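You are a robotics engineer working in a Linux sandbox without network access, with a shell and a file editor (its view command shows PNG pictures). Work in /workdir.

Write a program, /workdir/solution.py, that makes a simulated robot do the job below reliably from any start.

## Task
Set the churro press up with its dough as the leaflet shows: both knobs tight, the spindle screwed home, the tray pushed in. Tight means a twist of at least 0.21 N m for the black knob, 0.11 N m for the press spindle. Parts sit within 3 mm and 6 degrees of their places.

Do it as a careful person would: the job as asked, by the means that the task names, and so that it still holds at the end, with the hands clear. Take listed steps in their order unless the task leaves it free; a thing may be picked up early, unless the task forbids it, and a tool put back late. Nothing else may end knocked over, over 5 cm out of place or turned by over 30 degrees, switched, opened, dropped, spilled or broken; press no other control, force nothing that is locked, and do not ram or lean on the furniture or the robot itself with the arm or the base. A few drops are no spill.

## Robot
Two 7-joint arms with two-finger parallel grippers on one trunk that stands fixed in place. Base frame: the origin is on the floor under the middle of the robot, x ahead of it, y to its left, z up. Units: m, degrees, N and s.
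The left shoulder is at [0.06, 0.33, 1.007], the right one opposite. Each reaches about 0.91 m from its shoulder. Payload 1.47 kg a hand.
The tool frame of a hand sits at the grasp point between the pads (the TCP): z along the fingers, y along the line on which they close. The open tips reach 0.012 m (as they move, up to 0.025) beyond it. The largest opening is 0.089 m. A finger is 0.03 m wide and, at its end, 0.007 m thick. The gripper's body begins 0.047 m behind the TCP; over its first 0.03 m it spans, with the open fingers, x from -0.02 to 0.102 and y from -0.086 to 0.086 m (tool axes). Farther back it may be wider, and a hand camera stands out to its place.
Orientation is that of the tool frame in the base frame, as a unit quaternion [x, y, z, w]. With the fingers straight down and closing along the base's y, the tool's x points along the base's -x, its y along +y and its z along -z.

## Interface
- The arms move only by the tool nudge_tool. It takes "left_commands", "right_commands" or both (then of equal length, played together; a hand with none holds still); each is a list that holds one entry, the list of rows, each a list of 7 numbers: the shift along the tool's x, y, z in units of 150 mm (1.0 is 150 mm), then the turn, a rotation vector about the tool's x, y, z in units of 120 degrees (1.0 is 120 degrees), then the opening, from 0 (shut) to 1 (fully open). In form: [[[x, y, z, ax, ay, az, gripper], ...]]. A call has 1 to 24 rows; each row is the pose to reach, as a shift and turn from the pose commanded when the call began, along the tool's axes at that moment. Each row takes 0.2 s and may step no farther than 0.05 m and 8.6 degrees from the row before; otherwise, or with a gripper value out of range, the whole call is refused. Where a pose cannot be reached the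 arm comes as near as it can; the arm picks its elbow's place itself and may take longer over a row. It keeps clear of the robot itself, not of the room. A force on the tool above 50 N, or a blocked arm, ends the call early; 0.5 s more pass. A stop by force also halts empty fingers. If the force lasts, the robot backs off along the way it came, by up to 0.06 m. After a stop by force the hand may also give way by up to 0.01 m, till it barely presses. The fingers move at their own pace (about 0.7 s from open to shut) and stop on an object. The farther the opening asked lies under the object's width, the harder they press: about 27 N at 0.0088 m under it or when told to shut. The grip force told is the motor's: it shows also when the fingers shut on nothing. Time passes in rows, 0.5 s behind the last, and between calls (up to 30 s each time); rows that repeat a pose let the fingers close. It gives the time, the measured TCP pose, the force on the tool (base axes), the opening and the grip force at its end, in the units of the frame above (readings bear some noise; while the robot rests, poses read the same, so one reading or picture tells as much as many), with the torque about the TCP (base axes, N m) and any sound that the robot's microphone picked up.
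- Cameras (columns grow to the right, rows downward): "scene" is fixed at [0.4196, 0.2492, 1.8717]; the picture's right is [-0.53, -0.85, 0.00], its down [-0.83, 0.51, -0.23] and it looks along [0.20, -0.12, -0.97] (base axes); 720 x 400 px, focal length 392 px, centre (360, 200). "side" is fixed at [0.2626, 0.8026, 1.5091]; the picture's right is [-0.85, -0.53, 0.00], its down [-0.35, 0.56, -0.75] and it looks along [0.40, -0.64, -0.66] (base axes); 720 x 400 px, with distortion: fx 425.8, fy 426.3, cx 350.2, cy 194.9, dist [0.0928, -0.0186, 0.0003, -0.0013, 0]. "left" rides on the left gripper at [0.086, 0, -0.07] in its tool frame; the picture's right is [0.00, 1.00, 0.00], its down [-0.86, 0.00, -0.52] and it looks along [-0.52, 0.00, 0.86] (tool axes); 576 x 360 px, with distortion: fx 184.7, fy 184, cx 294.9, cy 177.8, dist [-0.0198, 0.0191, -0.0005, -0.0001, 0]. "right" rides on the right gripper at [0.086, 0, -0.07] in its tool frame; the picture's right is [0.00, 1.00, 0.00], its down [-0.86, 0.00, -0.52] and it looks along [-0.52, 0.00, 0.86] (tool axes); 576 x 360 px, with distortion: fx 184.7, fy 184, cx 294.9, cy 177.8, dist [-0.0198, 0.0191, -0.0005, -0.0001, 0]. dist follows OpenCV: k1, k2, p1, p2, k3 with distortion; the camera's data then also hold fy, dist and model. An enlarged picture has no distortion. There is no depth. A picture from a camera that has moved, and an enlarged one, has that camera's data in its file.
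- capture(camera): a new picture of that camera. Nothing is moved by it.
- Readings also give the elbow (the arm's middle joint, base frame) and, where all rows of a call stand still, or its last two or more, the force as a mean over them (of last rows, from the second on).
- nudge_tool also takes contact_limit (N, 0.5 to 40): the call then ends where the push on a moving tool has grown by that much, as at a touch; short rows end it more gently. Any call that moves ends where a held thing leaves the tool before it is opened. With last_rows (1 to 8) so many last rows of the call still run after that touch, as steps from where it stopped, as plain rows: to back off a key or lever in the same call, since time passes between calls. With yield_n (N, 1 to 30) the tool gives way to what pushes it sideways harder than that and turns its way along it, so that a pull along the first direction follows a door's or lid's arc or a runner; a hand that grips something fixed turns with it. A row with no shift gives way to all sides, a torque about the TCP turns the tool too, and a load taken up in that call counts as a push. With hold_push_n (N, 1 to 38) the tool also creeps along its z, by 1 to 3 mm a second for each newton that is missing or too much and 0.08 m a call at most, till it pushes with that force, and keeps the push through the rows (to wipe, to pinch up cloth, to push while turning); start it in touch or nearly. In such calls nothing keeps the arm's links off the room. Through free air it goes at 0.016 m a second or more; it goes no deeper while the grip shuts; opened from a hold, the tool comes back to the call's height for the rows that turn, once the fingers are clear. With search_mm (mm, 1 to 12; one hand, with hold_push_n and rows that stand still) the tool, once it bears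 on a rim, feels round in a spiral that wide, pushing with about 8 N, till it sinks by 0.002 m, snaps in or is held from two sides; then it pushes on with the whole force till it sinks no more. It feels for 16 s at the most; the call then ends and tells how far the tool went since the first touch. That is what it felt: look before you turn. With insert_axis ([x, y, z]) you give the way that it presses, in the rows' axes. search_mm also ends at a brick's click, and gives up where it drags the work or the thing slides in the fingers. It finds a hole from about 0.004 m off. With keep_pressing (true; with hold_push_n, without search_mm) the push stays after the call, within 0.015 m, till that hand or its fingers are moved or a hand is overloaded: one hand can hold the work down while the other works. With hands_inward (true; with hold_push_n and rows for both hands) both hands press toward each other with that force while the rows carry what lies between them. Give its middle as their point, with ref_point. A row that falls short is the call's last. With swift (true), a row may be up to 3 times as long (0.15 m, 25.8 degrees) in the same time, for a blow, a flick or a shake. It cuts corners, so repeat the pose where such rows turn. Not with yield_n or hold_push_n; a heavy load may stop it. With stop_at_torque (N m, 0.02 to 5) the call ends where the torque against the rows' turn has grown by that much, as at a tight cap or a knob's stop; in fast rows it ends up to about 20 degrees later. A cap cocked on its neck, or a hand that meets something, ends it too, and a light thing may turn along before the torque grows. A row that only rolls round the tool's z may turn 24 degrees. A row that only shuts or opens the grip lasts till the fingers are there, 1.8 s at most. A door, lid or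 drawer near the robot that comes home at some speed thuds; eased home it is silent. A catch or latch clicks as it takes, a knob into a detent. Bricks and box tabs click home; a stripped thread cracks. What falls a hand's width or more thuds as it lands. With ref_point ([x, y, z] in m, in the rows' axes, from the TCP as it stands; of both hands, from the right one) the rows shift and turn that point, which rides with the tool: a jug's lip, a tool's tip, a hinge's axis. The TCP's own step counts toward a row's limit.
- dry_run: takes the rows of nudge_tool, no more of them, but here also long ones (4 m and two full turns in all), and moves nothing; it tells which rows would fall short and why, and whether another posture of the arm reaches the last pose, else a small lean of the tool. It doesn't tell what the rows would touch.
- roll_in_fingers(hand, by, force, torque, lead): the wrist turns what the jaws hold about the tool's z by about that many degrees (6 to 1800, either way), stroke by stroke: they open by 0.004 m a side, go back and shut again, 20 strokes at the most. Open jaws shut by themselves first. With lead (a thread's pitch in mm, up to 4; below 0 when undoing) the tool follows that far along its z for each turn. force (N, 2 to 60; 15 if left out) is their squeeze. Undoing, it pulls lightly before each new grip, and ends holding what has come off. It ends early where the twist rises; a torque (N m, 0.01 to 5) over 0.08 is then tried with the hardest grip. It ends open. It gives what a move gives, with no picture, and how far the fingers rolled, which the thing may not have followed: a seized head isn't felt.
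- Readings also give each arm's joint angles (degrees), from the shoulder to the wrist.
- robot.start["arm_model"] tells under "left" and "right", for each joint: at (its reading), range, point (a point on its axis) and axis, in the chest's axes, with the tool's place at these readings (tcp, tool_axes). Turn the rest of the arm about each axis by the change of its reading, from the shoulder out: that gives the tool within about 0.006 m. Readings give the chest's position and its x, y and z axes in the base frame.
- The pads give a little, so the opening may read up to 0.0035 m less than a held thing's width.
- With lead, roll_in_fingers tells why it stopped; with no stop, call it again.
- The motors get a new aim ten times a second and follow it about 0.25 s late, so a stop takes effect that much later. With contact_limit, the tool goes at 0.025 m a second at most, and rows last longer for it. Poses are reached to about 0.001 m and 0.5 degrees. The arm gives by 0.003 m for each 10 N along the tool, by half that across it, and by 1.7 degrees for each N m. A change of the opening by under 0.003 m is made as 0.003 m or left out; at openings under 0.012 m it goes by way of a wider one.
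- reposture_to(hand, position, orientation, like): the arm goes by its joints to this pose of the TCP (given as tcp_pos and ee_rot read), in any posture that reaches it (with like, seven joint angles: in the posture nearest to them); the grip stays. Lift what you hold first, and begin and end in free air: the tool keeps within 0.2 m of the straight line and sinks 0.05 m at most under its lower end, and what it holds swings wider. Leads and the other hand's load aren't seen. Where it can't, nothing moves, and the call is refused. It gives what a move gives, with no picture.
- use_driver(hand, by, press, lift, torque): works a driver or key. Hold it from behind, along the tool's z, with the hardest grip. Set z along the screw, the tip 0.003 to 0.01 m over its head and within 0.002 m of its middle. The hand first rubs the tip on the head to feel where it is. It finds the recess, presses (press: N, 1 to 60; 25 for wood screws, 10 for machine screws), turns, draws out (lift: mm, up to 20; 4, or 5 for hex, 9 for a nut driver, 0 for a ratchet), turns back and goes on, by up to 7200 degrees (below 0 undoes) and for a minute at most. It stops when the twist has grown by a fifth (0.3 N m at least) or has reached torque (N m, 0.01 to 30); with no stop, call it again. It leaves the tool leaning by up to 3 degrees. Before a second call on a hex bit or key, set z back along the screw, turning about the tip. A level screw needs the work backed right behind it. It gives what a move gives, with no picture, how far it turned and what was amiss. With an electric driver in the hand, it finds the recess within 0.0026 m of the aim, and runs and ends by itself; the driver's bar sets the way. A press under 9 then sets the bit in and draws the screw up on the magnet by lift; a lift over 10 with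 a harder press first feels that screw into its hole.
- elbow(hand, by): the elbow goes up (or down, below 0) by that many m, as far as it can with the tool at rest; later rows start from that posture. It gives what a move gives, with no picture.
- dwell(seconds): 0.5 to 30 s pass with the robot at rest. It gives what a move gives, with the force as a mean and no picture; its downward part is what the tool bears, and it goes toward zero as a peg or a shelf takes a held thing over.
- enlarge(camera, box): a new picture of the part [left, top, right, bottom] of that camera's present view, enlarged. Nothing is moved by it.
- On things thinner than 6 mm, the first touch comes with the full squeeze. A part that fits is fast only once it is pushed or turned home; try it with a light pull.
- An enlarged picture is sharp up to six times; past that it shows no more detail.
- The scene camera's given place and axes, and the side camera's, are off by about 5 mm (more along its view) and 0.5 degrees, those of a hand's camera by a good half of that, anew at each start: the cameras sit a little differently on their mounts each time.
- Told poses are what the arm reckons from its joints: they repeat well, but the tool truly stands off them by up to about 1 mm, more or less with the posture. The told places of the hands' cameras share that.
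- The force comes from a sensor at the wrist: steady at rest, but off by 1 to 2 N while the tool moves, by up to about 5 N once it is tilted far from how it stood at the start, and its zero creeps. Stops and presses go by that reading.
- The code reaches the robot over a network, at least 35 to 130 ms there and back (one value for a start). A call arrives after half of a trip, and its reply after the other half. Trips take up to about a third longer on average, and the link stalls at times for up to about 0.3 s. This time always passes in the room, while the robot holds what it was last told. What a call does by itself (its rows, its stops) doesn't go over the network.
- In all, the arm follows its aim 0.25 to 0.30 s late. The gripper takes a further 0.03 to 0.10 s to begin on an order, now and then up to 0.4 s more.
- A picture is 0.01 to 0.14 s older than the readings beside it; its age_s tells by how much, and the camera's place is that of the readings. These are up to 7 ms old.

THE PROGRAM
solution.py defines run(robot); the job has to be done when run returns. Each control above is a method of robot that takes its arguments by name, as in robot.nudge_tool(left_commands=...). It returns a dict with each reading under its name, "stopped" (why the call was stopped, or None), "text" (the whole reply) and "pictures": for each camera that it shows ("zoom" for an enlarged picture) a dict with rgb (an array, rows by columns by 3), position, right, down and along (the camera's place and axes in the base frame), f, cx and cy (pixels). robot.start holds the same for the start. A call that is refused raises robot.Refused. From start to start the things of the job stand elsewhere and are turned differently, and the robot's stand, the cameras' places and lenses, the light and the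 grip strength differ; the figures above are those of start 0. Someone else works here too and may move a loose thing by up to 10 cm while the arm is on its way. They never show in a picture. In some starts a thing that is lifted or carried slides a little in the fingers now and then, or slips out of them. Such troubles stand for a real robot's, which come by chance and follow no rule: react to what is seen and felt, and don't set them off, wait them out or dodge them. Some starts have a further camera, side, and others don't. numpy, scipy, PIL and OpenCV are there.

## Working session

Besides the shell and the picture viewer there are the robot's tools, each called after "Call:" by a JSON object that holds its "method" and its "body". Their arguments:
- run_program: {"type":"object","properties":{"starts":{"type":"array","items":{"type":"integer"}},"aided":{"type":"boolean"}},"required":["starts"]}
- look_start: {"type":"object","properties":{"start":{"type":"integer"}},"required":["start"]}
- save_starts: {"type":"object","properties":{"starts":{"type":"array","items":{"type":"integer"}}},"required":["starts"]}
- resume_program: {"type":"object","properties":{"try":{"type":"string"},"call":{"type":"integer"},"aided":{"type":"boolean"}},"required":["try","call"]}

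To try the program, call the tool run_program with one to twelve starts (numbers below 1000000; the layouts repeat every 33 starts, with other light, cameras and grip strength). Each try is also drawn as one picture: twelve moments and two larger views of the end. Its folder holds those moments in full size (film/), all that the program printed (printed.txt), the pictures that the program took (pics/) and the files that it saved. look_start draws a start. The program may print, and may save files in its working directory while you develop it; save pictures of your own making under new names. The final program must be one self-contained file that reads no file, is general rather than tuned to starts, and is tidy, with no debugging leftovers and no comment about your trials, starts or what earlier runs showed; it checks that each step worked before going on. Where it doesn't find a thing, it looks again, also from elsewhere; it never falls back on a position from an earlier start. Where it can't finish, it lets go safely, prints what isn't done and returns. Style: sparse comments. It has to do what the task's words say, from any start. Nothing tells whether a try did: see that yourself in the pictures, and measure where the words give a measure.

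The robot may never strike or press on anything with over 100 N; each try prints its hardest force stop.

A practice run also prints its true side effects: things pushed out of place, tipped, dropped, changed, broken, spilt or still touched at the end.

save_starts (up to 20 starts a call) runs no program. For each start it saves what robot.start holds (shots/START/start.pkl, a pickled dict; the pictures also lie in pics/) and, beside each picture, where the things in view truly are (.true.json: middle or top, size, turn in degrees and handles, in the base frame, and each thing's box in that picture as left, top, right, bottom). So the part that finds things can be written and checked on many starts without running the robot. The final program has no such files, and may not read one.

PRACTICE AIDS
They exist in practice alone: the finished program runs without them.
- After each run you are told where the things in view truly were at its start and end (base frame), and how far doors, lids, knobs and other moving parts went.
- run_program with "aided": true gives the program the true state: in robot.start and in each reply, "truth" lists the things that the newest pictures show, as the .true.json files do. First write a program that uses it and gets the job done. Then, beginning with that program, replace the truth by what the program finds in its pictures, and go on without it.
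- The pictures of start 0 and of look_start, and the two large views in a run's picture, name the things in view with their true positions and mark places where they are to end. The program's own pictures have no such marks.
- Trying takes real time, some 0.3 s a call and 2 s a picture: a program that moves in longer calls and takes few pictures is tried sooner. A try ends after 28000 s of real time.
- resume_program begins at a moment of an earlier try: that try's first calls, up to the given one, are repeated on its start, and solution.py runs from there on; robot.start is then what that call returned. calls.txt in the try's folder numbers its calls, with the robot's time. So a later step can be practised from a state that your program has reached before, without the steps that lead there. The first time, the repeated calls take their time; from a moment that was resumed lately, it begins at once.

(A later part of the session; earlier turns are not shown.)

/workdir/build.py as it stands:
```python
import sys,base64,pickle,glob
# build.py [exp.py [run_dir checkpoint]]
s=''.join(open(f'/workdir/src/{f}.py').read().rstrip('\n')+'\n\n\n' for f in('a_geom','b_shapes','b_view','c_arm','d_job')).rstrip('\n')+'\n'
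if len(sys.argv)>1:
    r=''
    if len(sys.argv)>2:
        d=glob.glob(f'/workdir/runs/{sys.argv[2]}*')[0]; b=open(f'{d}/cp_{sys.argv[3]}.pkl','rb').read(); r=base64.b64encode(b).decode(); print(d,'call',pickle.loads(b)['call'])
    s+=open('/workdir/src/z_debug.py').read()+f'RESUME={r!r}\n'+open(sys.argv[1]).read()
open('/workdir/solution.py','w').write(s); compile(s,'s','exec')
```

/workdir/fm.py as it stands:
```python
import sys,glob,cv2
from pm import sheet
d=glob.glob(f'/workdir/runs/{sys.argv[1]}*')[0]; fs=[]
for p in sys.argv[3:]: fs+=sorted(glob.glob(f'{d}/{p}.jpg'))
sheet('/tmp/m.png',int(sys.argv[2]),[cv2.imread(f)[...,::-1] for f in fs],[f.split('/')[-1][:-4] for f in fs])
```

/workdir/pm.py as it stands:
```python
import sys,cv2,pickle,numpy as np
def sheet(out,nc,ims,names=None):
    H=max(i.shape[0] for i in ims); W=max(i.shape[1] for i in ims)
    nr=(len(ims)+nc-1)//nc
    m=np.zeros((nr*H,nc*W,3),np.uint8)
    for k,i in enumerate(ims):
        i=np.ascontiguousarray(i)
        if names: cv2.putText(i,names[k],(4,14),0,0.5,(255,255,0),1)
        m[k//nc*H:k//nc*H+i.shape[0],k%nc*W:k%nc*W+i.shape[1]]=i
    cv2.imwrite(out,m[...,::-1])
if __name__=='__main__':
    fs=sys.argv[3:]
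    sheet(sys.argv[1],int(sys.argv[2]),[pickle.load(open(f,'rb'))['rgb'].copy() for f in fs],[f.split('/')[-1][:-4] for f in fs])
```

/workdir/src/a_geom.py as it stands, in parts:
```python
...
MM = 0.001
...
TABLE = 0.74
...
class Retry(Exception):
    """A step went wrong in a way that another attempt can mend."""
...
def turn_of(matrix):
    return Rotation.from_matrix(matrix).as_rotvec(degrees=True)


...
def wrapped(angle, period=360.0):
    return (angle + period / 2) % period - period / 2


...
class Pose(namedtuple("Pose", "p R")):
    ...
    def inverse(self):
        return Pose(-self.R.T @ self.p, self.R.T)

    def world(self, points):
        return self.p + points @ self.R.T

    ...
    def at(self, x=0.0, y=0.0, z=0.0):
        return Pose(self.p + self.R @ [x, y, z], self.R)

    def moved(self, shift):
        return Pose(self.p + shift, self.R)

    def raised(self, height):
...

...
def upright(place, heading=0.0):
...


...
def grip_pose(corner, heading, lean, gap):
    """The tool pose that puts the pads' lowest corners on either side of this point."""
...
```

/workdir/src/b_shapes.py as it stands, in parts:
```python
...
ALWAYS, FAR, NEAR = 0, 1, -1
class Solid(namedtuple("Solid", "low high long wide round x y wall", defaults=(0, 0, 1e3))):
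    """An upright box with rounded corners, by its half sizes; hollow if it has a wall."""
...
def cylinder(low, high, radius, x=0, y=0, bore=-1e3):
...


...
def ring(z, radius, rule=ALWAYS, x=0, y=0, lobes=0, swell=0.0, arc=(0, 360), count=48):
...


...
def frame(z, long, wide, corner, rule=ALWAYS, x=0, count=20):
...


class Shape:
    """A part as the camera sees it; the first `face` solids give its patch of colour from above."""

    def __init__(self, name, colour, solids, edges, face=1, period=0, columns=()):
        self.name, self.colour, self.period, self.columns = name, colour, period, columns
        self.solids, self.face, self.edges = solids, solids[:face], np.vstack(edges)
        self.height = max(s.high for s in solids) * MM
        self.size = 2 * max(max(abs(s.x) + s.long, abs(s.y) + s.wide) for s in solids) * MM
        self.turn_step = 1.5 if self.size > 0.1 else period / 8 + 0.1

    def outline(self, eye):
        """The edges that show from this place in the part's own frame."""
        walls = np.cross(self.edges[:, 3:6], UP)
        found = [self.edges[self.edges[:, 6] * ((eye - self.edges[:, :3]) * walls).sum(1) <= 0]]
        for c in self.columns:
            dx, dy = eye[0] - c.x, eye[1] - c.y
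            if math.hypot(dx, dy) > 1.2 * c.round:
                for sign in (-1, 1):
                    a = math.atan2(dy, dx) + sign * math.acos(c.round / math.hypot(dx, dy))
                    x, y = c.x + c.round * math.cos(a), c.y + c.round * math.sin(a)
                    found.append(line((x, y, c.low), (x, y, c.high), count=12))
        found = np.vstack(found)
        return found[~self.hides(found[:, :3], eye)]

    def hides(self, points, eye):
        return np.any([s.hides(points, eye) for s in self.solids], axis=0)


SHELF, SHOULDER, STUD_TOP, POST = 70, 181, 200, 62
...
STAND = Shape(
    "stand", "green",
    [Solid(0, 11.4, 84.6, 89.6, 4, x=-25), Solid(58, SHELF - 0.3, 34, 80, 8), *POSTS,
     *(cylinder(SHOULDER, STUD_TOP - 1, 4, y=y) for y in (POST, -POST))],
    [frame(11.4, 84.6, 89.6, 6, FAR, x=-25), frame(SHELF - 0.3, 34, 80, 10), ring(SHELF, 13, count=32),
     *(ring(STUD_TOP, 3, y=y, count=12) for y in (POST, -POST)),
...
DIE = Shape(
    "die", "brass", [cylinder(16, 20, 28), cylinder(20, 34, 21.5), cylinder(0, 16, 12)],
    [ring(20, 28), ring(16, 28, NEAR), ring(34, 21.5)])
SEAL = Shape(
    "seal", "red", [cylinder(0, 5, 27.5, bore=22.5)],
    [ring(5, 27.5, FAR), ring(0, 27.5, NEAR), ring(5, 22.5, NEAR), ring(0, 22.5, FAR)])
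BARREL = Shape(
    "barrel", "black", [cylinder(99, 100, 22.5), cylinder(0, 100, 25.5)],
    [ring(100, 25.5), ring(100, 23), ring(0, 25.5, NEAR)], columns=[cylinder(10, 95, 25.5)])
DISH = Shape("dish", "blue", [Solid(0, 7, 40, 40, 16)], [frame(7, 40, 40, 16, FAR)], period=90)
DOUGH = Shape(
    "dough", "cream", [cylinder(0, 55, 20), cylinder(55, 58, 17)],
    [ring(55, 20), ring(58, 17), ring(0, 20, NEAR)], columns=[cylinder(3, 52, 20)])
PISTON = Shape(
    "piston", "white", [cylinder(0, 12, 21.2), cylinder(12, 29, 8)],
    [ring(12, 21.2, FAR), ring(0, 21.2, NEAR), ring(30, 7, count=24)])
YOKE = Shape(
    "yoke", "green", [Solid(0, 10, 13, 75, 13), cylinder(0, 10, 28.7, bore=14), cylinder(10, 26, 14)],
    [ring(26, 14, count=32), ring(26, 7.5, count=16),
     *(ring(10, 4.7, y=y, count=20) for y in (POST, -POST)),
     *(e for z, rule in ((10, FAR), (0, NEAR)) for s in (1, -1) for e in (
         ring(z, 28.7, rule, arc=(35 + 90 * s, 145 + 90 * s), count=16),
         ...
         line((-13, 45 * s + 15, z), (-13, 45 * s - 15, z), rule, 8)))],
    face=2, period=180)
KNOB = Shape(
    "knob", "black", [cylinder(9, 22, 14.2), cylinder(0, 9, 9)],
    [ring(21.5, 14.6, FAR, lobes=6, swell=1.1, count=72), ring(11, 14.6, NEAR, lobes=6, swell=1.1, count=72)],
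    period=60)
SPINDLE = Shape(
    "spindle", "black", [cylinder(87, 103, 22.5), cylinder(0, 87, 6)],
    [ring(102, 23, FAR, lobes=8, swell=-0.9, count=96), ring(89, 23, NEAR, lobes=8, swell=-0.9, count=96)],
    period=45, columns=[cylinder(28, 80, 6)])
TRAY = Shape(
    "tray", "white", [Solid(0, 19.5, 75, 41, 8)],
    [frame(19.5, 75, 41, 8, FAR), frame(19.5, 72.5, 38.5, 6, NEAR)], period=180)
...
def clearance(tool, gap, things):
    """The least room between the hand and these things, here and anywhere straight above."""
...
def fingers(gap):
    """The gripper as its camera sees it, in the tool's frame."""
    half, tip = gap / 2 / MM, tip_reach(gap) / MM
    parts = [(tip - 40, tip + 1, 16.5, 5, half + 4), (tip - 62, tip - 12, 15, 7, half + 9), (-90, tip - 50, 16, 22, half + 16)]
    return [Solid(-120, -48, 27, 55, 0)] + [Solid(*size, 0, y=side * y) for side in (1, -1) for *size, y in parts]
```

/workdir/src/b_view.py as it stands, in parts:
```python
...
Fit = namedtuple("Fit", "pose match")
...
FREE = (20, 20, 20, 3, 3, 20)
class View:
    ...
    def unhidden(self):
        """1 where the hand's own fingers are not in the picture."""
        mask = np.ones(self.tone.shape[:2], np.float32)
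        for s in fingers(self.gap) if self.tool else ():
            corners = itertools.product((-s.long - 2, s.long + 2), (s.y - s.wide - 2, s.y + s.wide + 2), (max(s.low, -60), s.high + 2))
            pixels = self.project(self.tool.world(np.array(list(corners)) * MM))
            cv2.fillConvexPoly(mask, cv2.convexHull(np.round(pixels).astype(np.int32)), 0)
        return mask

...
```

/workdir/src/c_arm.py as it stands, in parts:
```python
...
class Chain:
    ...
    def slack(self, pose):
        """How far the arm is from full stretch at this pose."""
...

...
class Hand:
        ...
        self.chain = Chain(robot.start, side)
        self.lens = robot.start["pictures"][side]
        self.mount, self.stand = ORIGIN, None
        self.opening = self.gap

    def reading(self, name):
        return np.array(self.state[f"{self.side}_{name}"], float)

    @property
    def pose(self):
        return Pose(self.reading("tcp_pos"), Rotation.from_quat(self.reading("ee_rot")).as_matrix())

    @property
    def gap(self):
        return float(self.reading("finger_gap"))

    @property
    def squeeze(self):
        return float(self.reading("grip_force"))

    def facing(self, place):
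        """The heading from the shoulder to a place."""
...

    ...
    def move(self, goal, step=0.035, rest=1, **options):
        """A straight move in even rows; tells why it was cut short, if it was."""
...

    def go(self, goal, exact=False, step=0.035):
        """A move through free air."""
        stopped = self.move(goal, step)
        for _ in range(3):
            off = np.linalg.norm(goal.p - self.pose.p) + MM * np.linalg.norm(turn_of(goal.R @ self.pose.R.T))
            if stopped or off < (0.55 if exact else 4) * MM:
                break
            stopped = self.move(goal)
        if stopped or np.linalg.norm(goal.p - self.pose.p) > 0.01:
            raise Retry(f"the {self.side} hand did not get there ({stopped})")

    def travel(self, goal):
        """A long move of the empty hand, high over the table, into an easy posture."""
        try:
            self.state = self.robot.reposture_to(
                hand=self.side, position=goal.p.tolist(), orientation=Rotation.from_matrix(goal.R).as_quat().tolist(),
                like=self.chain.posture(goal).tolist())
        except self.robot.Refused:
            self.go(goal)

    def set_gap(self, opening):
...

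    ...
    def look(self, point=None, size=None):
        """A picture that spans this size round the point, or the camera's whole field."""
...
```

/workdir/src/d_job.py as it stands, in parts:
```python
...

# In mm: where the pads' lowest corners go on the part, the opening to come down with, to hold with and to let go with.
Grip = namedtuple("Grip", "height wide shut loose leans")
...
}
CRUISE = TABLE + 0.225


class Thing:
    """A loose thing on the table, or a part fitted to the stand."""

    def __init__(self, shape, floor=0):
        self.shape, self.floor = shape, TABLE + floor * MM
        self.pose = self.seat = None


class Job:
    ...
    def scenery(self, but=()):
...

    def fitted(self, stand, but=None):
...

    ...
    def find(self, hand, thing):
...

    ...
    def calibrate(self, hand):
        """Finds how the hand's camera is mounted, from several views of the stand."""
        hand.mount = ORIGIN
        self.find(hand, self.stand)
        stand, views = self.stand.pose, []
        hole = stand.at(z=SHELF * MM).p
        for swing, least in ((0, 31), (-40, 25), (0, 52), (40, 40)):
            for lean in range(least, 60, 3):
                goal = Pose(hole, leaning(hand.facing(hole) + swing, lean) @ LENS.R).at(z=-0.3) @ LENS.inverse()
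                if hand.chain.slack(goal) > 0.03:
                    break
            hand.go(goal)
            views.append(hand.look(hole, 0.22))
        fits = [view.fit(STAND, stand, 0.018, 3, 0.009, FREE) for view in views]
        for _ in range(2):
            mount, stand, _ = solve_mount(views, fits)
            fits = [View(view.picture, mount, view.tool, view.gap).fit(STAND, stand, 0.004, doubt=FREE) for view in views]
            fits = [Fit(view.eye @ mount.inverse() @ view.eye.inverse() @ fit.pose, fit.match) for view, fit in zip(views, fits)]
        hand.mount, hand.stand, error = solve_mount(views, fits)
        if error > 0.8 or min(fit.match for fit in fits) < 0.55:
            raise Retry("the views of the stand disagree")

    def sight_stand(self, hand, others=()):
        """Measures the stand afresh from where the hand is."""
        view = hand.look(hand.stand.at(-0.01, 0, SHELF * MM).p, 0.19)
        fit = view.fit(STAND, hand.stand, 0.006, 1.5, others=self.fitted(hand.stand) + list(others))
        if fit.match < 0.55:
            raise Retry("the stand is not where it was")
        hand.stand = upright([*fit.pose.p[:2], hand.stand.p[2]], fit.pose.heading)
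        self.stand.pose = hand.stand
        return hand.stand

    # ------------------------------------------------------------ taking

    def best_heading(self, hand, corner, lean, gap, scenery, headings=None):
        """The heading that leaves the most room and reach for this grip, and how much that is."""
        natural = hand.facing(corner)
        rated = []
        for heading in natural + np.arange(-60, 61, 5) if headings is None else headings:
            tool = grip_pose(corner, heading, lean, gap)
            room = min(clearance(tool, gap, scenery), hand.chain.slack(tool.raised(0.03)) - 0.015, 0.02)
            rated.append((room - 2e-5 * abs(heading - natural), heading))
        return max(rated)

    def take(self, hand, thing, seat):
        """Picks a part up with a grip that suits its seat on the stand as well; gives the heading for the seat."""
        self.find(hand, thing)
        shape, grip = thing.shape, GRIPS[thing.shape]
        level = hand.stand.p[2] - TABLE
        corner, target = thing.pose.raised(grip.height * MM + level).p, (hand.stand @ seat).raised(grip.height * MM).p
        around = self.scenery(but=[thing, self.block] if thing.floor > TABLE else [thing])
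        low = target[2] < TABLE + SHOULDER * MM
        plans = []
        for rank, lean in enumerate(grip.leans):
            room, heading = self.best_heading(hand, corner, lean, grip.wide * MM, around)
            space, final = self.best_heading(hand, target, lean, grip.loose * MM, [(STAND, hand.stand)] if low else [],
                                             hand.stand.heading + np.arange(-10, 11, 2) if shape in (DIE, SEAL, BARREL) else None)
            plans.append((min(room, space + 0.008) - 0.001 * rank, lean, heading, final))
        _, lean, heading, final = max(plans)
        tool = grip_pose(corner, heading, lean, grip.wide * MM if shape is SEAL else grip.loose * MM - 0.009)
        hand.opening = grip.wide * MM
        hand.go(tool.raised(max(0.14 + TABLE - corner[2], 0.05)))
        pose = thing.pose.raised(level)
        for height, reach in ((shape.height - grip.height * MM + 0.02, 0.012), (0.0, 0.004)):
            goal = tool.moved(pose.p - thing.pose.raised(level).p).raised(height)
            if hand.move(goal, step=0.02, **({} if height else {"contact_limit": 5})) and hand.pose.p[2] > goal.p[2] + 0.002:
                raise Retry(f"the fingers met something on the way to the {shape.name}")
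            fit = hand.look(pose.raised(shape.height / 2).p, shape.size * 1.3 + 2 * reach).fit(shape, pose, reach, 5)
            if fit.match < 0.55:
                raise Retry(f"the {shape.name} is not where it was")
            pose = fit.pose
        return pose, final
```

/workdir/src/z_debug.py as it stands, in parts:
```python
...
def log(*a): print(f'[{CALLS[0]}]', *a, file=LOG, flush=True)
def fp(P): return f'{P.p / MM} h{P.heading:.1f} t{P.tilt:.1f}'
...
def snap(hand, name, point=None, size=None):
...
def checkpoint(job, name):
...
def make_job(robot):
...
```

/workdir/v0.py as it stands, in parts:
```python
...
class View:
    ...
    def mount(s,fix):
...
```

View /tmp/m.png

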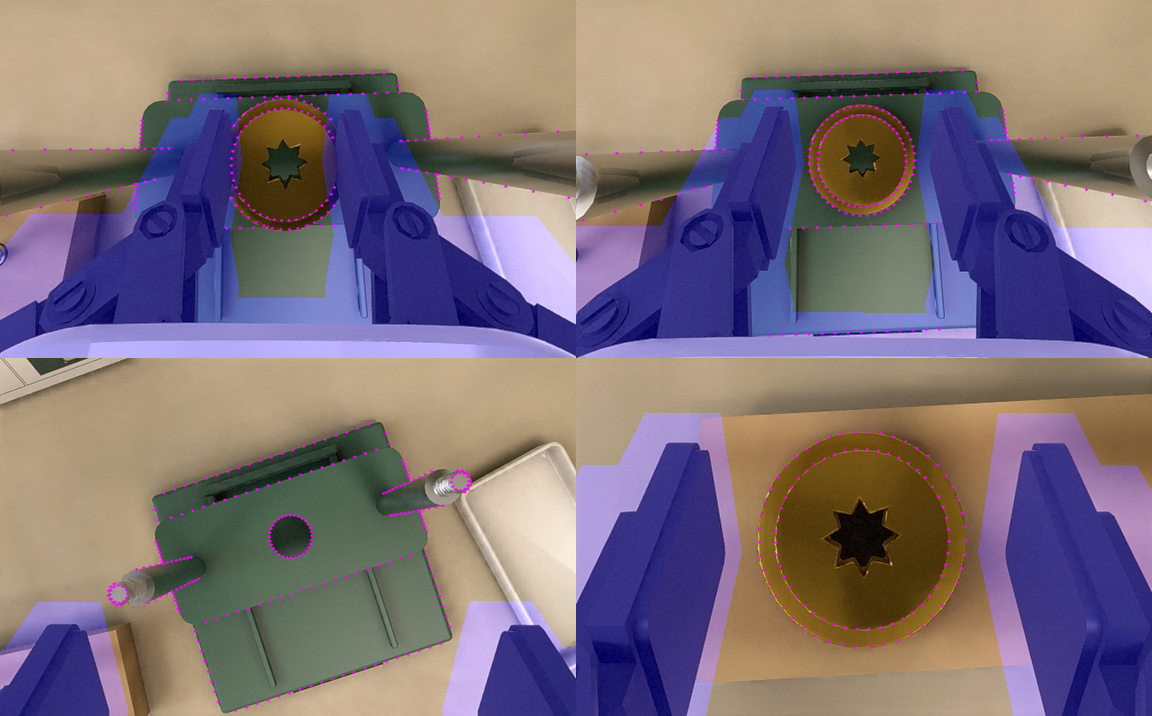

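```bash
cd /workdir && python3 - <<'E'
s=open('src/b_view.py').read()
s=s.replace("itertools.product((-s.long - 2, s.long + 2), (s.y - s.wide - 2, s.y + s.wide + 2), (max(s.low, -60), s.high + 2))","itertools.product((-s.long, s.long), (s.y - s.wide, s.y + s.wide), (max(s.low, -65), s.high))")
open('src/b_view.py','w').write(s)
s=open('src/b_shapes.py').read()
s=s.replace("(tip - 62, tip - 12, 15, 7, half + 9), (-90, tip - 50, 16, 22, half + 16)","(tip - 62, tip - 12, 14, 6, half + 8), (-90, tip - 50, 14, 22, half + 16)").replace("Solid(-120, -48, 27, 55, 0)","Solid(-120, -50, 24, 55, 0)")
open('src/b_shapes.py','w').write(s)

s=open('src/c_arm.py').read()
a=s.index("    def go(self"); b=s.index("    def travel(self")
s=s[:a]+'''    def go(self, goal, step=0.035):
        """A move through free air."""
        for _ in range(3):
            stopped = self.move(goal, step)
            off = np.linalg.norm(goal.p - self.pose.p) + MM * np.linalg.norm(turn_of(goal.R @ self.pose.R.T))
            if stopped or off < 3 * MM:
                break
        if stopped or off > 0.008:
            raise Retry(f"the {self.side} hand did not get there ({stopped})")

    def centre(self, point, place):
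        """Shifts the hand level till this point of the tool's frame is over the place."""
        for _ in range(4):
            shift = (place - self.pose.world(point)) * [1, 1, 0]
            if np.linalg.norm(shift) < 0.3 * MM:
                break
            self.move(self.pose.moved(shift), rest=0)

'''+s[b:]
open('src/c_arm.py','w').write(s)

s=open('src/d_job.py').read()
a=s.index("# In mm:"); b=s.index("CRUISE =")
s=s[:a]+'''# In mm: where the pads' lowest corners go on the part (height, aside), then the openings to come down with,
# to hold with and to let go with. The leans are in order of preference.
Grip = namedtuple("Grip", "height aside wide shut loose leans")
GRIPS = {
    DIE: Grip(22, 0, 58, 0, 52, (38, 42, 46)),
    SEAL: Grip(1.8, 25, 18, 0, 13, (38, 42, 46)),
    BARREL: Grip(75, 0, 66, 0, 60, (35, 40, 30, 45)),
    DOUGH: Grip(42, 0, 56, 34, 48, (35, 40, 30, 45)),
    PISTON: Grip(14, 0, 32, 0, 22, (30, 35, 25, 40, 45)),
    YOKE: Grip(12, 0, 44, 0, 38, (35, 40, 30, 45, 50)),
    KNOB: Grip(4, 0, 44, 0, 38, (35, 40, 30, 45, 25, 50)),
    SPINDLE: Grip(82, 0, 62, 0, 55, (30, 35, 25, 40, 45)),
    TRAY: Grip(5, 73.7, 24, 0, 14, (25, 30, 20, 35)),
}
'''+s[b:]
a=s.index("    # ------------------------------------------------------------ taking")
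s=s[:a]+'''    # ------------------------------------------------------------ taking

    def plan(self, hand, thing, seat):
        """The grip with most room and reach at both ends: lean, side, heading at the table, heading at the seat."""
        shape, grip = thing.shape, GRIPS[thing.shape]
        around = self.scenery(but=[thing, self.block, self.dish] if thing.floor > TABLE else [thing])
        posts = [(STAND, hand.stand)] if seat.p[2] + grip.height * MM < TABLE + SHOULDER * MM - 0.01 else []

        def rated(pose, heading, lean, side, gap, scenery):
            tool = tool_on(pose, grip, heading, lean, side)
            room = min(clearance(tool, gap * MM, scenery), hand.chain.slack(tool.raised(0.03)) - 0.015, 0.018)
            return room - 2e-5 * abs(wrapped(heading - hand.facing(pose.p))), heading

        def near(pose, step):
            first = hand.facing(pose.p) + wrapped(pose.heading - hand.facing(pose.p), step)
            return first + step * np.arange(-(70 // step), 70 // step + 1)

        plans = []
        for (rank, lean), side in itertools.product(enumerate(grip.leans), (1, -1) if shape is SEAL else (1,)):
            if shape in (YOKE, TRAY):
                pairs = [([thing.pose.heading + turn], [seat.heading + turn])
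                         for turn in (range(-70, 71, 10) if shape is YOKE else [90])]
            else:
                ends = seat.heading + np.arange(-8, 9, 2) if posts else near(seat, 5)
                pairs = [(near(thing.pose, shape.period / 2 or 5), ends)]
            for starts, ends in pairs:
                room, start = max(rated(thing.pose, h, lean, side, grip.wide, around) for h in starts)
                space, end = max(rated(seat, h, lean, side, grip.loose, posts) for h in ends)
                plans.append((min(room, space + 0.006) + 0.1 * (room + space) - 0.001 * rank, lean, side, start, end))
        return max(plans)[1:]

    def take(self, hand, thing, seat):
        """Grips a part and lifts it; gives its pose in the tool's frame and the heading it is to be set down with."""
        self.find(hand, thing)
        shape, grip = thing.shape, GRIPS[thing.shape]
        lean, side, start, end = self.plan(hand, thing, hand.stand @ seat)
        pose = thing.pose.raised(hand.stand.p[2] - TABLE)
        hand.opening = grip.wide * MM
        hand.go(tool_on(pose, grip, start, lean, side).raised(max(TABLE + 0.15 - pose.p[2] - grip.height * MM, 0.05)))
        hand.go(tool_on(pose, grip, start, lean, side).raised(shape.height - grip.height * MM + 0.02), step=0.025)
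        pose = self.sight_loose(hand, thing, pose, 0.012)
        goal = tool_on(pose, grip, start + wrapped(pose.heading - thing.pose.heading) * (shape.period > 0), lean, side)
        hand.go(goal.raised(shape.height - grip.height * MM + 0.006))
        hand.move(goal, step=0.005, contact_limit=5)
        if hand.pose.p[2] > goal.p[2] + 0.002:
            raise Retry(f"the fingers met something on the way to the {shape.name}")
        pose = self.sight_loose(hand, thing, pose, 0.004)
        hand.centre(np.zeros(3), tool_on(pose, grip, hand.heading, lean, side).p)
        hand.set_gap(grip.shut * MM)
        if not shape.period:
            pose = upright(pose.p, hand.heading)
        held = hand.pose.inverse() @ pose
        return held, wrapped(end - hand.heading + pose.heading)

    def sight_loose(self, hand, thing, pose, reach):
        shape = thing.shape
        fit = hand.look(pose.raised(shape.height * 0.8).p, shape.width * 1.3 + 2 * reach).fit(shape, pose, reach, 5)
        if fit.match < 0.5:
            raise Retry(f"the {shape.name} is not where it was")
        return fit.pose

    def sight_held(self, hand, shape, held):
        """Measures how the part sits in the fingers."""
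        pose = hand.pose @ held
        view = hand.look(pose.at(z=shape.height * 0.8).p, shape.width * 1.3 + 0.016)
        fit = view.fit(shape, pose, 0.008, 3, 0.006, (10, 10, 10, 1.5, 3, 10))
        if fit.match < 0.45:
            raise Retry(f"the {shape.name} is not in the fingers as it was")
        return hand.pose.inverse() @ fit.pose

    # ------------------------------------------------------------ placing

    def bring(self, hand, thing, held, heading, seat, entry):
        """Carries a part to just above the height where it enters, lined up with its seat."""
        shape = thing.shape
        hand.go(hand.pose.raised(0.035), step=0.01)
        held = self.sight_held(hand, shape, held)
        hand.go(hand.pose.raised(CRUISE - (hand.pose @ held).p[2]), step=0.025)

        def over(height):
            return upright((hand.stand @ seat).p, heading).raised(height - seat.p[2]) @ held.inverse()

        hand.go(over(CRUISE - TABLE), step=0.025)
        held = self.sight_held(hand, shape, held)
        hand.go(over(entry + 0.006), step=0.02)
        self.sight_stand(hand, [(shape, hand.pose @ held)])
        held = self.sight_held(hand, shape, held)
        hand.go(over(entry + 0.003))
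        hand.centre(held.p, (hand.stand @ seat).p)
        return held

    def lower(self, hand, held, height):
        """Lowers the part to this height over the stand's foot, or till it touches; tells how much is missing."""
        def missing():
            return hand.pose.world(held.p)[2] - hand.stand.p[2] - height

        hand.move(hand.pose.raised(-missing() - 0.002), step=0.003, contact_limit=5)
        return missing()

    def sight_fitted(self, hand, thing, seat):
        """Where a part sits on the stand, in the stand's frame."""
        shape = thing.shape
        stand = self.sight_stand(hand, [(shape, hand.stand @ seat)] if not thing.seat else ())
        pose = stand @ seat
        view = hand.look(pose.at(z=shape.height).p, shape.width * 1.3 + 0.016)
        fit = view.fit(shape, pose, 0.005, 30, 0.009, FREE, [(STAND, stand)] + self.fitted(stand, but=thing))
        return Fit(stand.inverse() @ fit.pose, fit.match)
'''
s=s.replace('''class Thing:''','''def tool_on(pose, grip, heading, lean, side):
    """The tool's pose for this grip on a part that stands upright."""
    corner = upright(pose.p, heading).at(0, side * grip.aside * MM, grip.height * MM).p
    return grip_pose(corner, heading, lean, max(grip.loose - 9, 5) * MM)


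class Thing:''')
open('src/d_job.py','w').write(s)
s=open('src/c_arm.py').read()
s=s.replace('''    @property
    def gap(self):''','''    @property
    def heading(self):
        return wrapped(self.pose.heading + 180)

    @property
    def gap(self):''')
open('src/c_arm.py','w').write(s)
s=open('src/b_shapes.py').read()
s=s.replace("""        self.turn_step =""","""        self.width = min(self.size, 0.13)
        self.turn_step =""")
s=s.replace('''"barrel", "black", [cylinder(99, 100, 22.5), cylinder(0, 100, 25.5)],''','''"barrel", "black", [cylinder(0, 100, 25.5, bore=22.5)],''')
s=s.replace('''[ring(100, 25.5), ring(100, 23), ring(0, 25.5, NEAR)], columns=[cylinder(10, 95, 25.5)])''','''[ring(100, 25.5), ring(100, 23), ring(0, 25.5, NEAR)], face=[cylinder(0, 100, 22.5)], columns=[cylinder(10, 95, 25.5)])''')
s=s.replace("face=1, period=0","face=None, period=0").replace("solids, solids[:face], np","solids, face or solids[:1], np").replace("the first `face` solids give its patch of colour from above","its face is the patch of its colour as seen from above")
s=s.replace("    face=2, period=180)","    face=[Solid(0, 10, 13, 75, 13), cylinder(0, 10, 28.7)], period=180)").replace("cylinder(0, 10, 28.7, bore=14)","cylinder(0, 10, 28.7)")
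open('src/b_shapes.py','w').write(s)
E
cat > e3.py <<'E'
def simple(job,h,thing,seat,entry,final):
    held,heading=job.take(h,thing,seat); log('held',fp(held),'heading',heading,'gap',h.gap)
    held=job.bring(h,thing,held,heading,seat,entry*MM)
    log('missing',job.lower(h,held,final*MM)/MM); snap(h,thing.shape.name+'_low',h.pose.p,0.11)
    h.set_gap(GRIPS[thing.shape].loose*MM); h.go(h.pose.raised(0.04),step=0.02)
    f=job.sight_fitted(h,thing,seat); log('SEATED',thing.shape.name,fp(f.pose),f.match); thing.seat=upright([*f.pose.p[:2],seat.p[2]],f.pose.heading); checkpoint(job,thing.shape.name)
def on(t,z): return upright([*t.seat.p[:2],z*MM])
def run(robot):
    job=make_job(robot); h=job.left; r=job.right
    try:
        simple(job,h,job.seal,on(job.die,74),88,85)
        simple(job,h,job.barrel,on(job.die,79),88,78)
        job.calibrate(r); log('mount',r.mount.p/MM,turn_of(r.mount.R),fp(r.stand)); checkpoint(job,'calr')
        simple(job,r,job.dough,on(job.barrel,88),179,143)
        simple(job,h,job.piston,on(job.barrel,146),179,169)
        simple(job,r,job.yoke,upright([0,0,0.181]),200,181)
    except Exception: log(traceback.format_exc())
E
sed -i 's/fits = \[view.fit(STAND, stand, 0.018, 3, 0.009, FREE) for view in views\]/fits = [view.fit(STAND, stand, 0.018, 3, 0.009, FREE, self.fitted(stand)) for view in views]/; s/.fit(STAND, stand, 0.004, doubt=FREE) for view/.fit(STAND, stand, 0.004, doubt=FREE, others=self.fitted(stand)) for view/' src/d_job.py
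python3 build.py e3.py 009 die
```

```text
/workdir/runs/009_start0 call 45
```

Call:
{"method": "resume_program", "body": {"try": "009_start0", "call": 45}}

```text
start 0: the program ran to its end; ended at 155 s after 80 calls; force stops 0; side effects: none; picture: runs/011_start0/film.png
truly, at the start (base frame, m): press stand middle [0.705, 0.122, 0.84], turned -89.0 degrees; star die middle [0.681, 0.407, 0.771], turned -95.0 degrees; barrel seal middle [0.686, 0.546, 0.742], turned -106.0 degrees; press barrel middle [0.558, 0.255, 0.79], turned -105.0 degrees; chilled dough middle [0.648, -0.345, 0.773], turned -51.0 degrees; press piston middle [0.549, 0.428, 0.755], turned -65.0 degrees; press yoke middle [0.819, -0.208, 0.753], turned -113.0 degrees; catch tray middle [0.659, -0.055, 0.75], turned -79.0 degrees; black knob middle [0.576, -0.218, 0.751], turned -83.0 degrees; black knob middle [0.644, -0.191, 0.751], turned -83.0 degrees; press spindle middle [0.673, 0.307, 0.796], turned -95.0 degrees; dough dish middle [0.648, -0.345, 0.743], turned -51.0 degrees
truly, at the end (base frame, m): press stand middle [0.705, 0.122, 0.84], turned -89.0 degrees; star die middle [0.731, 0.123, 0.811], turned -88.0 degrees; barrel seal middle [0.731, 0.122, 0.817], turned -133.0 degrees; press barrel middle [0.731, 0.123, 0.87], turned -95.0 degrees; chilled dough middle [0.648, -0.345, 0.773], turned -51.0 degrees; press piston middle [0.549, 0.428, 0.755], turned -65.0 degrees; press yoke middle [0.819, -0.208, 0.753], turned -113.0 degrees; catch tray middle [0.659, -0.055, 0.75], turned -79.0 degrees; black knob middle [0.576, -0.218, 0.751], turned -83.0 degrees; black knob middle [0.644, -0.191, 0.751], turned -83.0 degrees; press spindle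 middle [0.673, 0.306, 0.796], turned -95.0 degrees; dough dish middle [0.648, -0.345, 0.743], turned -51.0 degrees; parts block middle [0.677, 0.356, 0.755], turned -95.0 degrees
```

```bash
cd /workdir && cat runs/011_start0/log.txt | cut -c1-170 | grep -v "^\[1[12].\] FIT"; python3 fm.py 011 4 'f00[2-8]*' 'seal_low' 'f01[0-6]*'
```

```text
[46] nudge_tool l [723.8 123.2 983.9] F [0.2 0.8 0.4] M [-0.1, 0.05, -0.06] gap 52.5 0.0 q [ 28  22 -12 105 -35  13  48]   
[47] reposture_to l [ 649.3  531.7 1010.1] F [1.2 0.7 0.3] M [-0.12, 0.14, -0.02] gap 52.5 0.0 q [-12   7  -7 116   2  22  -2]   
[49] nudge_tool l [690.3 521.8 918.4] F [0.9 0.9 0. ] M [-0.13, 0.07, -0.05] gap 18.3 0.1 q [ -9  21  -8 115   0   6   4]   
[50] nudge_tool l [691.1 520.1 793.5] F [1.  0.5 0.1] M [-0.07, 0.1, -0.01] gap 18.3 0.1 q [-11  37  -5 115   2 -10   4]   
[51] FIT f001_seal match 0.80 [685.72 544.96 740.  ] h-0.0 t0.0 d [-0.31 -0.32  0.2 ]
[52] nudge_tool l [691.5 520.1 779.6] F [0.9 0.6 0.3] M [-0.1, 0.13, -0.01] gap 18.3 0.0 q [-12  40  -4 114   1 -12   4]   
[53] nudge_tool l [690.7 520.5 770.6] F [1.3 0.5 0.2] M [-0.1, 0.14, -0.01] gap 18.3 0.1 q [-12  41  -5 114   2 -12   4] {'contact_limit': 5}  
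[54] FIT f002_seal match 0.84 [685.7  544.84 740.03] h-0.0 t0.0 d [-0.02 -0.12  0.03]
[55] nudge_tool l [691.7 519.8 770.7] F [1.2 0.2 0.2] M [-0.06, 0.15, 0.02] gap 18.3 0.1 q [-11  41  -5 114   2 -12   4]   
[56] nudge_tool l [690.5 520.3 770.8] F [1.2 0.2 0.2] M [-0.05, 0.14, 0.01] gap 18.3 0.1 q [-12  41  -5 114   2 -12   4]   
[57] nudge_tool l [692.  520.6 770.7] F [1.  0.5 0.2] M [-0.08, 0.12, -0.01] gap 18.3 0.0 q [-12  41  -5 114   2 -12   4]   
[58] nudge_tool l [690.8 520.7 770.7] F [1.1 0.9 0.1] M [-0.13, 0.13, -0.05] gap 18.3 0.1 q [-12  41  -5 114   2 -12   4]   
[59] nudge_tool l [690.8 520.6 770.8] F [1.1 0.6 0.2] M [-0.1, 0.13, -0.02] gap 4.9 25.3 q [-12  41  -5 114   2 -12   4]   
[59] held [-16.15 -24.39  26.54] h179.8 t142.3 heading -7.108194283159065 gap 0.0049
[60] nudge_tool l [690.2 520.3 805.8] F [ 1.   0.6 -0.1] M [-0.1, 0.08, -0.03] gap 4.9 25.1 q [-11  36  -6 115   1  -8   4]   
[61] FIT f003_seal match 0.90 [685.68 543.82 774.81] h19.9 t0.2 d [ 0.58 -0.72 -0.22]
[62] nudge_tool l [689.6 519.5 995.7] F [1.2 0.6 0.1] M [-0.1, 0.13, -0.01] gap 4.9 25.6 q [ -7  14 -10 111  -1  17   4]   
[63] nudge_tool l [723.   98.5 995.2] F [0.8 0.6 0.6] M [-0.09, 0.13, -0.05] gap 4.9 25.2 q [ 23  23  -3  98 -20  23  29]   
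[64] FIT f004_seal match 0.85 [730.41 121.75 964.11] h-7.0 t0.1 d [ 0.52  0.08 -0.28]
[65] nudge_tool l [722.3  98.5 864.4] F [0.4 0.6 0.2] M [-0.08, 0.06, -0.06] gap 4.9 25.4 q [ 29  34 -12 103 -23   6  36]   
[66] FIT f005_stand match 0.91 [729.87 121.47 740.02] h0.9 t0.0 d [ 0.1  -0.13  0.22]
[67] FIT f006_seal match 0.81 [729.78 121.39 833.98] h-7.3 t0.1 d [-0.02 -0.31  0.69]
[68] nudge_tool l [722.3  98.4 861.7] F [0.5 0.4 0. ] M [-0.07, 0.04, -0.04] gap 4.9 25.2 q [ 29  35 -12 103 -23   6  36]   
[69] nudge_tool l [722.4  98.2 856.1] F [0.8 0.6 1.1] M [-0.06, 0.13, -0.05] gap 4.9 24.8 q [ 29  36 -12 103 -23   5  36] {'contact_limit': 5} stopped in row 4 (left hand
[69] missing 0.8843168982787947
[71] nudge_tool l [722.3  98.1 856.3] F [0.5 0.  1.5] M [-0.08, 0.13, -0.04] gap 12.8 0.1 q [ 29  36 -12 103 -23   5  36]   
[72] nudge_tool l [722.2  97.9 895.9] F [0.5 0.6 0.4] M [-0.09, 0.08, -0.05] gap 12.8 0.2 q [ 28  31 -10 103 -22  10  34]   
[73] FIT f007_stand match 0.89 [729.69 121.78 739.91] h0.9 t0.0 d [-0.18  0.31  0.11]
[74] FIT f008_seal match 0.90 [730.51 121.21 815.71] h0.9 t0.5 d [ 0.82 -0.58  1.91]
[74] SEATED seal [ 0.81 -0.59 75.91] h-0.0 t0.5 0.896551724137931
[74] CHECKPOINT seal
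[75] nudge_tool l [722.3  97.9 985.8] F [0.5 0.6 0.4] M [-0.09, 0.07, -0.05] gap 12.8 0.0 q [ 25  23  -5  99 -18  22  28]   
[76] reposture_to l [ 639.5  349.3 1009.8] F [1.  0.5 0.1] M [-0.08, 0.12, -0.04] gap 12.8 0.0 q [  4   0  -6 125   0  20   0]   
[78] nudge_tool l [554.4 253.9 917.3] F [0.3 0.4 0.7] M [-0.06, 0.08, -0.03] gap 65.5 0.2 q [ 20  -4  -8 150  16  -6 -15]   
[79] nudge_tool l [554.5 254.4 886.5] F [-0.2  0.   0.5] M [-0.03, 0.03, 0.0] gap 65.5 0.0 q [ 33   2 -28 151 -16 -14  12]   
[80] FIT f009_barrel match 0.99 [557.83 254.28 739.93] h-0.0 t0.0 d [0.22 0.24 0.13]
[81] nudge_tool l [555.4 254.6 871.8] F [0.7 0.4 0.6] M [-0.06, 0.12, -0.03] gap 65.5 0.1 q [ 30   6 -26 151 -19 -18  15]   
[82] nudge_tool l [554.9 255.4 842.3] F [0.3 0.5 0.5] M [-0.07, 0.07, -0.05] gap 65.5 0.1 q [ 28  12 -25 151 -21 -23  17] {'contact_limit': 5}  
[83] FIT f010_barrel match 0.97 [557.72 254.15 740.  ] h-0.0 t0.0 d [-0.1  -0.13  0.07]
[84] nudge_tool l [554.5 254.8 842.2] F [0.4 0.6 0.6] M [-0.07, 0.09, -0.06] gap 65.5 0.1 q [ 28  12 -25 151 -21 -23  17]   
[85] nudge_tool l [555.5 254.1 842.2] F [0.3 0.6 0.8] M [-0.07, 0.1, -0.06] gap 65.5 0.1 q [ 28  12 -25 151 -21 -23  17]   
[86] nudge_tool l [554.5 254.7 842.1] F [0.4 0.5 0.7] M [-0.06, 0.1, -0.05] gap 65.5 0.1 q [ 28  12 -25 151 -21 -23  17]   
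[87] nudge_tool l [554.5 254.7 842.2] F [0.4 0.5 0.8] M [-0.07, 0.1, -0.04] gap 65.5 0.0 q [ 28  12 -25 151 -21 -23  17]   
[88] nudge_tool l [554.6 254.9 842.2] F [0.6 1.  0.9] M [-0.1, 0.13, -0.07] gap 50.8 27.0 q [ 28  12 -25 151 -21 -23  17]   
[88] held [-63.11   0.48  80.44] h179.9 t140.1 heading 0.9037608168114559 gap 0.0508
[89] nudge_tool l [554.9 254.7 877.6] F [ 0.3  0.5 -1.4] M [-0.07, 0.09, -0.06] gap 50.8 27.1 q [ 28   4 -25 151 -22 -15  16]   
[90] FIT f011_barrel match 0.98 [558.23 253.25 775.56] h-10.3 t0.2 d [ 0.2  -0.76  0.16]
[91] nudge_tool l [ 554.4  255.1 1066.7] F [ 0.4  0.5 -1.7] M [-0.08, 0.08, -0.04] gap 50.8 26.6 q [ 26 -22 -17 139 -13  23   8]   
[92] nudge_tool l [ 727.   122.8 1067.2] F [ 0.9  0.2 -1.7] M [-0.06, 0.12, -0.02] gap 50.8 26.7 q [ 28  18 -10  93 -20  32  34]   
[93] FIT f012_barrel match 0.97 [731.41 122.56 965.25] h1.0 t0.6 d [0.47 0.41 0.08]
[94] nudge_tool l [726.1 122.4 935.9] F [ 0.6  0.2 -1.4] M [-0.05, 0.11, -0.01] gap 50.8 26.5 q [ 30  27 -14 102 -26  16  44]   
[95] FIT f013_stand match 0.82 [729.63 121.49 739.92] h0.9 t0.0 d [-0.06 -0.3   0.12]
[96] FIT f014_barrel match 0.97 [728.81 121.09 834.23] h1.1 t0.2 d [-0.16 -0.73  0.33]
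[97] nudge_tool l [726.5 122.  932.7] F [ 0.7  0.5 -1.5] M [-0.06, 0.12, -0.04] gap 50.8 27.1 q [ 31  27 -14 103 -26  14  44]   
[98] nudge_tool l [726.3 123.9 932.1] F [ 0.5  0.5 -1.3] M [-0.08, 0.11, -0.03] gap 50.8 27.0 q [ 30  27 -14 103 -26  14  44]   
[99] nudge_tool l [726.1 122.8 933.3] F [ 0.6  0.3 -1.4] M [-0.06, 0.11, -0.02] gap 50.8 27.5 q [ 30  27 -14 103 -26  14  44]   
[100] nudge_tool l [725.  123.7 932.1] F [ 0.6  0.6 -1.4] M [-0.1, 0.12, -0.05] gap 50.8 26.6 q [ 30  27 -15 103 -26  14  44]   
[101] nudge_tool l [726.9 123.3 932.2] F [ 0.8  0.4 -1.6] M [-0.08, 0.12, -0.03] gap 50.8 26.9 q [ 30  27 -14 103 -26  14  44]   
[102] nudge_tool l [727.1 123.5 922.1] F [0.4 0.5 0.7] M [-0.04, 0.1, -0.02] gap 50.8 27.3 q [ 31  28 -15 103 -27  13  45] {'contact_limit': 5} stopped in row 6 (left han
[102] missing 2.669806092308116
[104] nudge_tool l [727.1 123.4 922.1] F [0.8 0.8 0.5] M [-0.11, 0.12, -0.07] gap 60.3 0.0 q [ 31  28 -15 103 -27  13  45]   
[105] nudge_tool l [726.9 123.7 962.5] F [0.6 0.2 0.5] M [-0.05, 0.09, -0.02] gap 60.3 0.0 q [ 29  25 -13 102 -25  18  42]   
[106] FIT f015_stand match 0.78 [729.64 121.49 739.63] h0.9 t0.0 d [ 0.01 -0.   -0.17]
[107] FIT f016_barrel match 1.00 [730.22 121.93 819.98] h0.9 t0.2 d [0.57 0.45 1.18]
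[107] SEATED barrel [ 0.58  0.44 80.18] h-0.0 t0.2 1.0
[107] CHECKPOINT barrel
[108] nudge_tool l [726.8 124.1 984.4] F [0.4 0.1 0.4] M [-0.05, 0.07, 0.0] gap 60.3 0.0 q [ 29  23 -12 100 -24  21  40]   
[109] reposture_to l [ 470.8  499.8 1059.7] F [0.5 0.5 0.7] M [-0.09, 0.09, -0.02] gap 60.3 0.0 q [ -7 -25 -17 133   4  48 -26]   
[110] reposture_to r [ 696.3   99.6 1009.6] F [ 0.3  0.5 -0.1] M [-0.07, 0.02, -0.02] gap 88.7 0.1 q [28 36  8 74 -8 35  4]   
[112] nudge_tool r [ 696.2   99.9 1005.7] F [ 0.1  0.4 -0.3] M [-0.04, 0.0, -0.01] gap 88.7 0.1 q [29 39  8 68 -7 42  4]   
[114] nudge_tool r [ 669.9  128.1 1001. ] F [ 0.2  0.4 -0.5] M [-0.05, -0.02, -0.03] gap 88.7 0.1 q [ 52  45 -15  60 -21  53  59]   
[116] nudge_tool r [640.1  63.  979.5] F [ 0.1  0.4 -0.2] M [-0.03, 0.0, -0.01] gap 88.7 0.0 q [ 29  23   1 110 -32  -6  29]   
[118] nudge_tool r [709.2  55.6 997.1] F [-0.2  0.4 -0.1] M [-0.05, -0.02, -0.03] gap 88.7 0.1 q [-11  57  63  68 -24  48 -40]   
[119] mount [ 0.45 -2.16 -5.12] [ 0.04 -0.18 -0.05] [729.13 123.37 739.68] h1.1 t0.0
[119] CHECKPOINT calr
[120] reposture_to r [ 642.  -160.4 1009.2] F [ 0.2  0.1 -0.3] M [-0.03, 0.02, 0.0] gap 88.7 0.0 q [  8   5   8 119  -1  21   1]   
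[122] reposture_to r [ 586.1  -22.1 1010.1] F [ 0.1  0.3 -0.8] M [-0.01, -0.04, -0.01] gap 88.7 0.1 q [ 16   5  15 119  -3  21   2]   
[124] reposture_to r [ 661.3 -305.4 1009.6] F [ 0.2  0.5 -0.3] M [-0.08, -0.01, -0.06] gap 88.7 0.2 q [  1   4   1 120   0  21  -1]   
[125] Traceback (most recent call last):
  File "solution.py", line 930, in run
    simple(job,r,job.dough,on(job.barrel,88),179,143)
    ~~~~~~^^^^^^^^^^^^^^^^^^^^^^^^^^^^^^^^^^^^^^^^^^^
  File "solution.py", line 918, in simple
    held,heading=job.take(h,thing,seat); log('held',fp(held),'heading',heading,'gap',h.gap)
                 ~~~~~~~~^^^^^^^^^^^^^^
  File "solution.py", line 791, in take
    self.find(hand, thing)
    ~~~~~~~~~^^^^^^^^^^^^^
  File "solution.py", line 711, in find
    raise Failed(f"the {thing.shape.name} is not to be seen standing on the table")
<run_path>.Failed: the dough is not to be seen standing on the table
```

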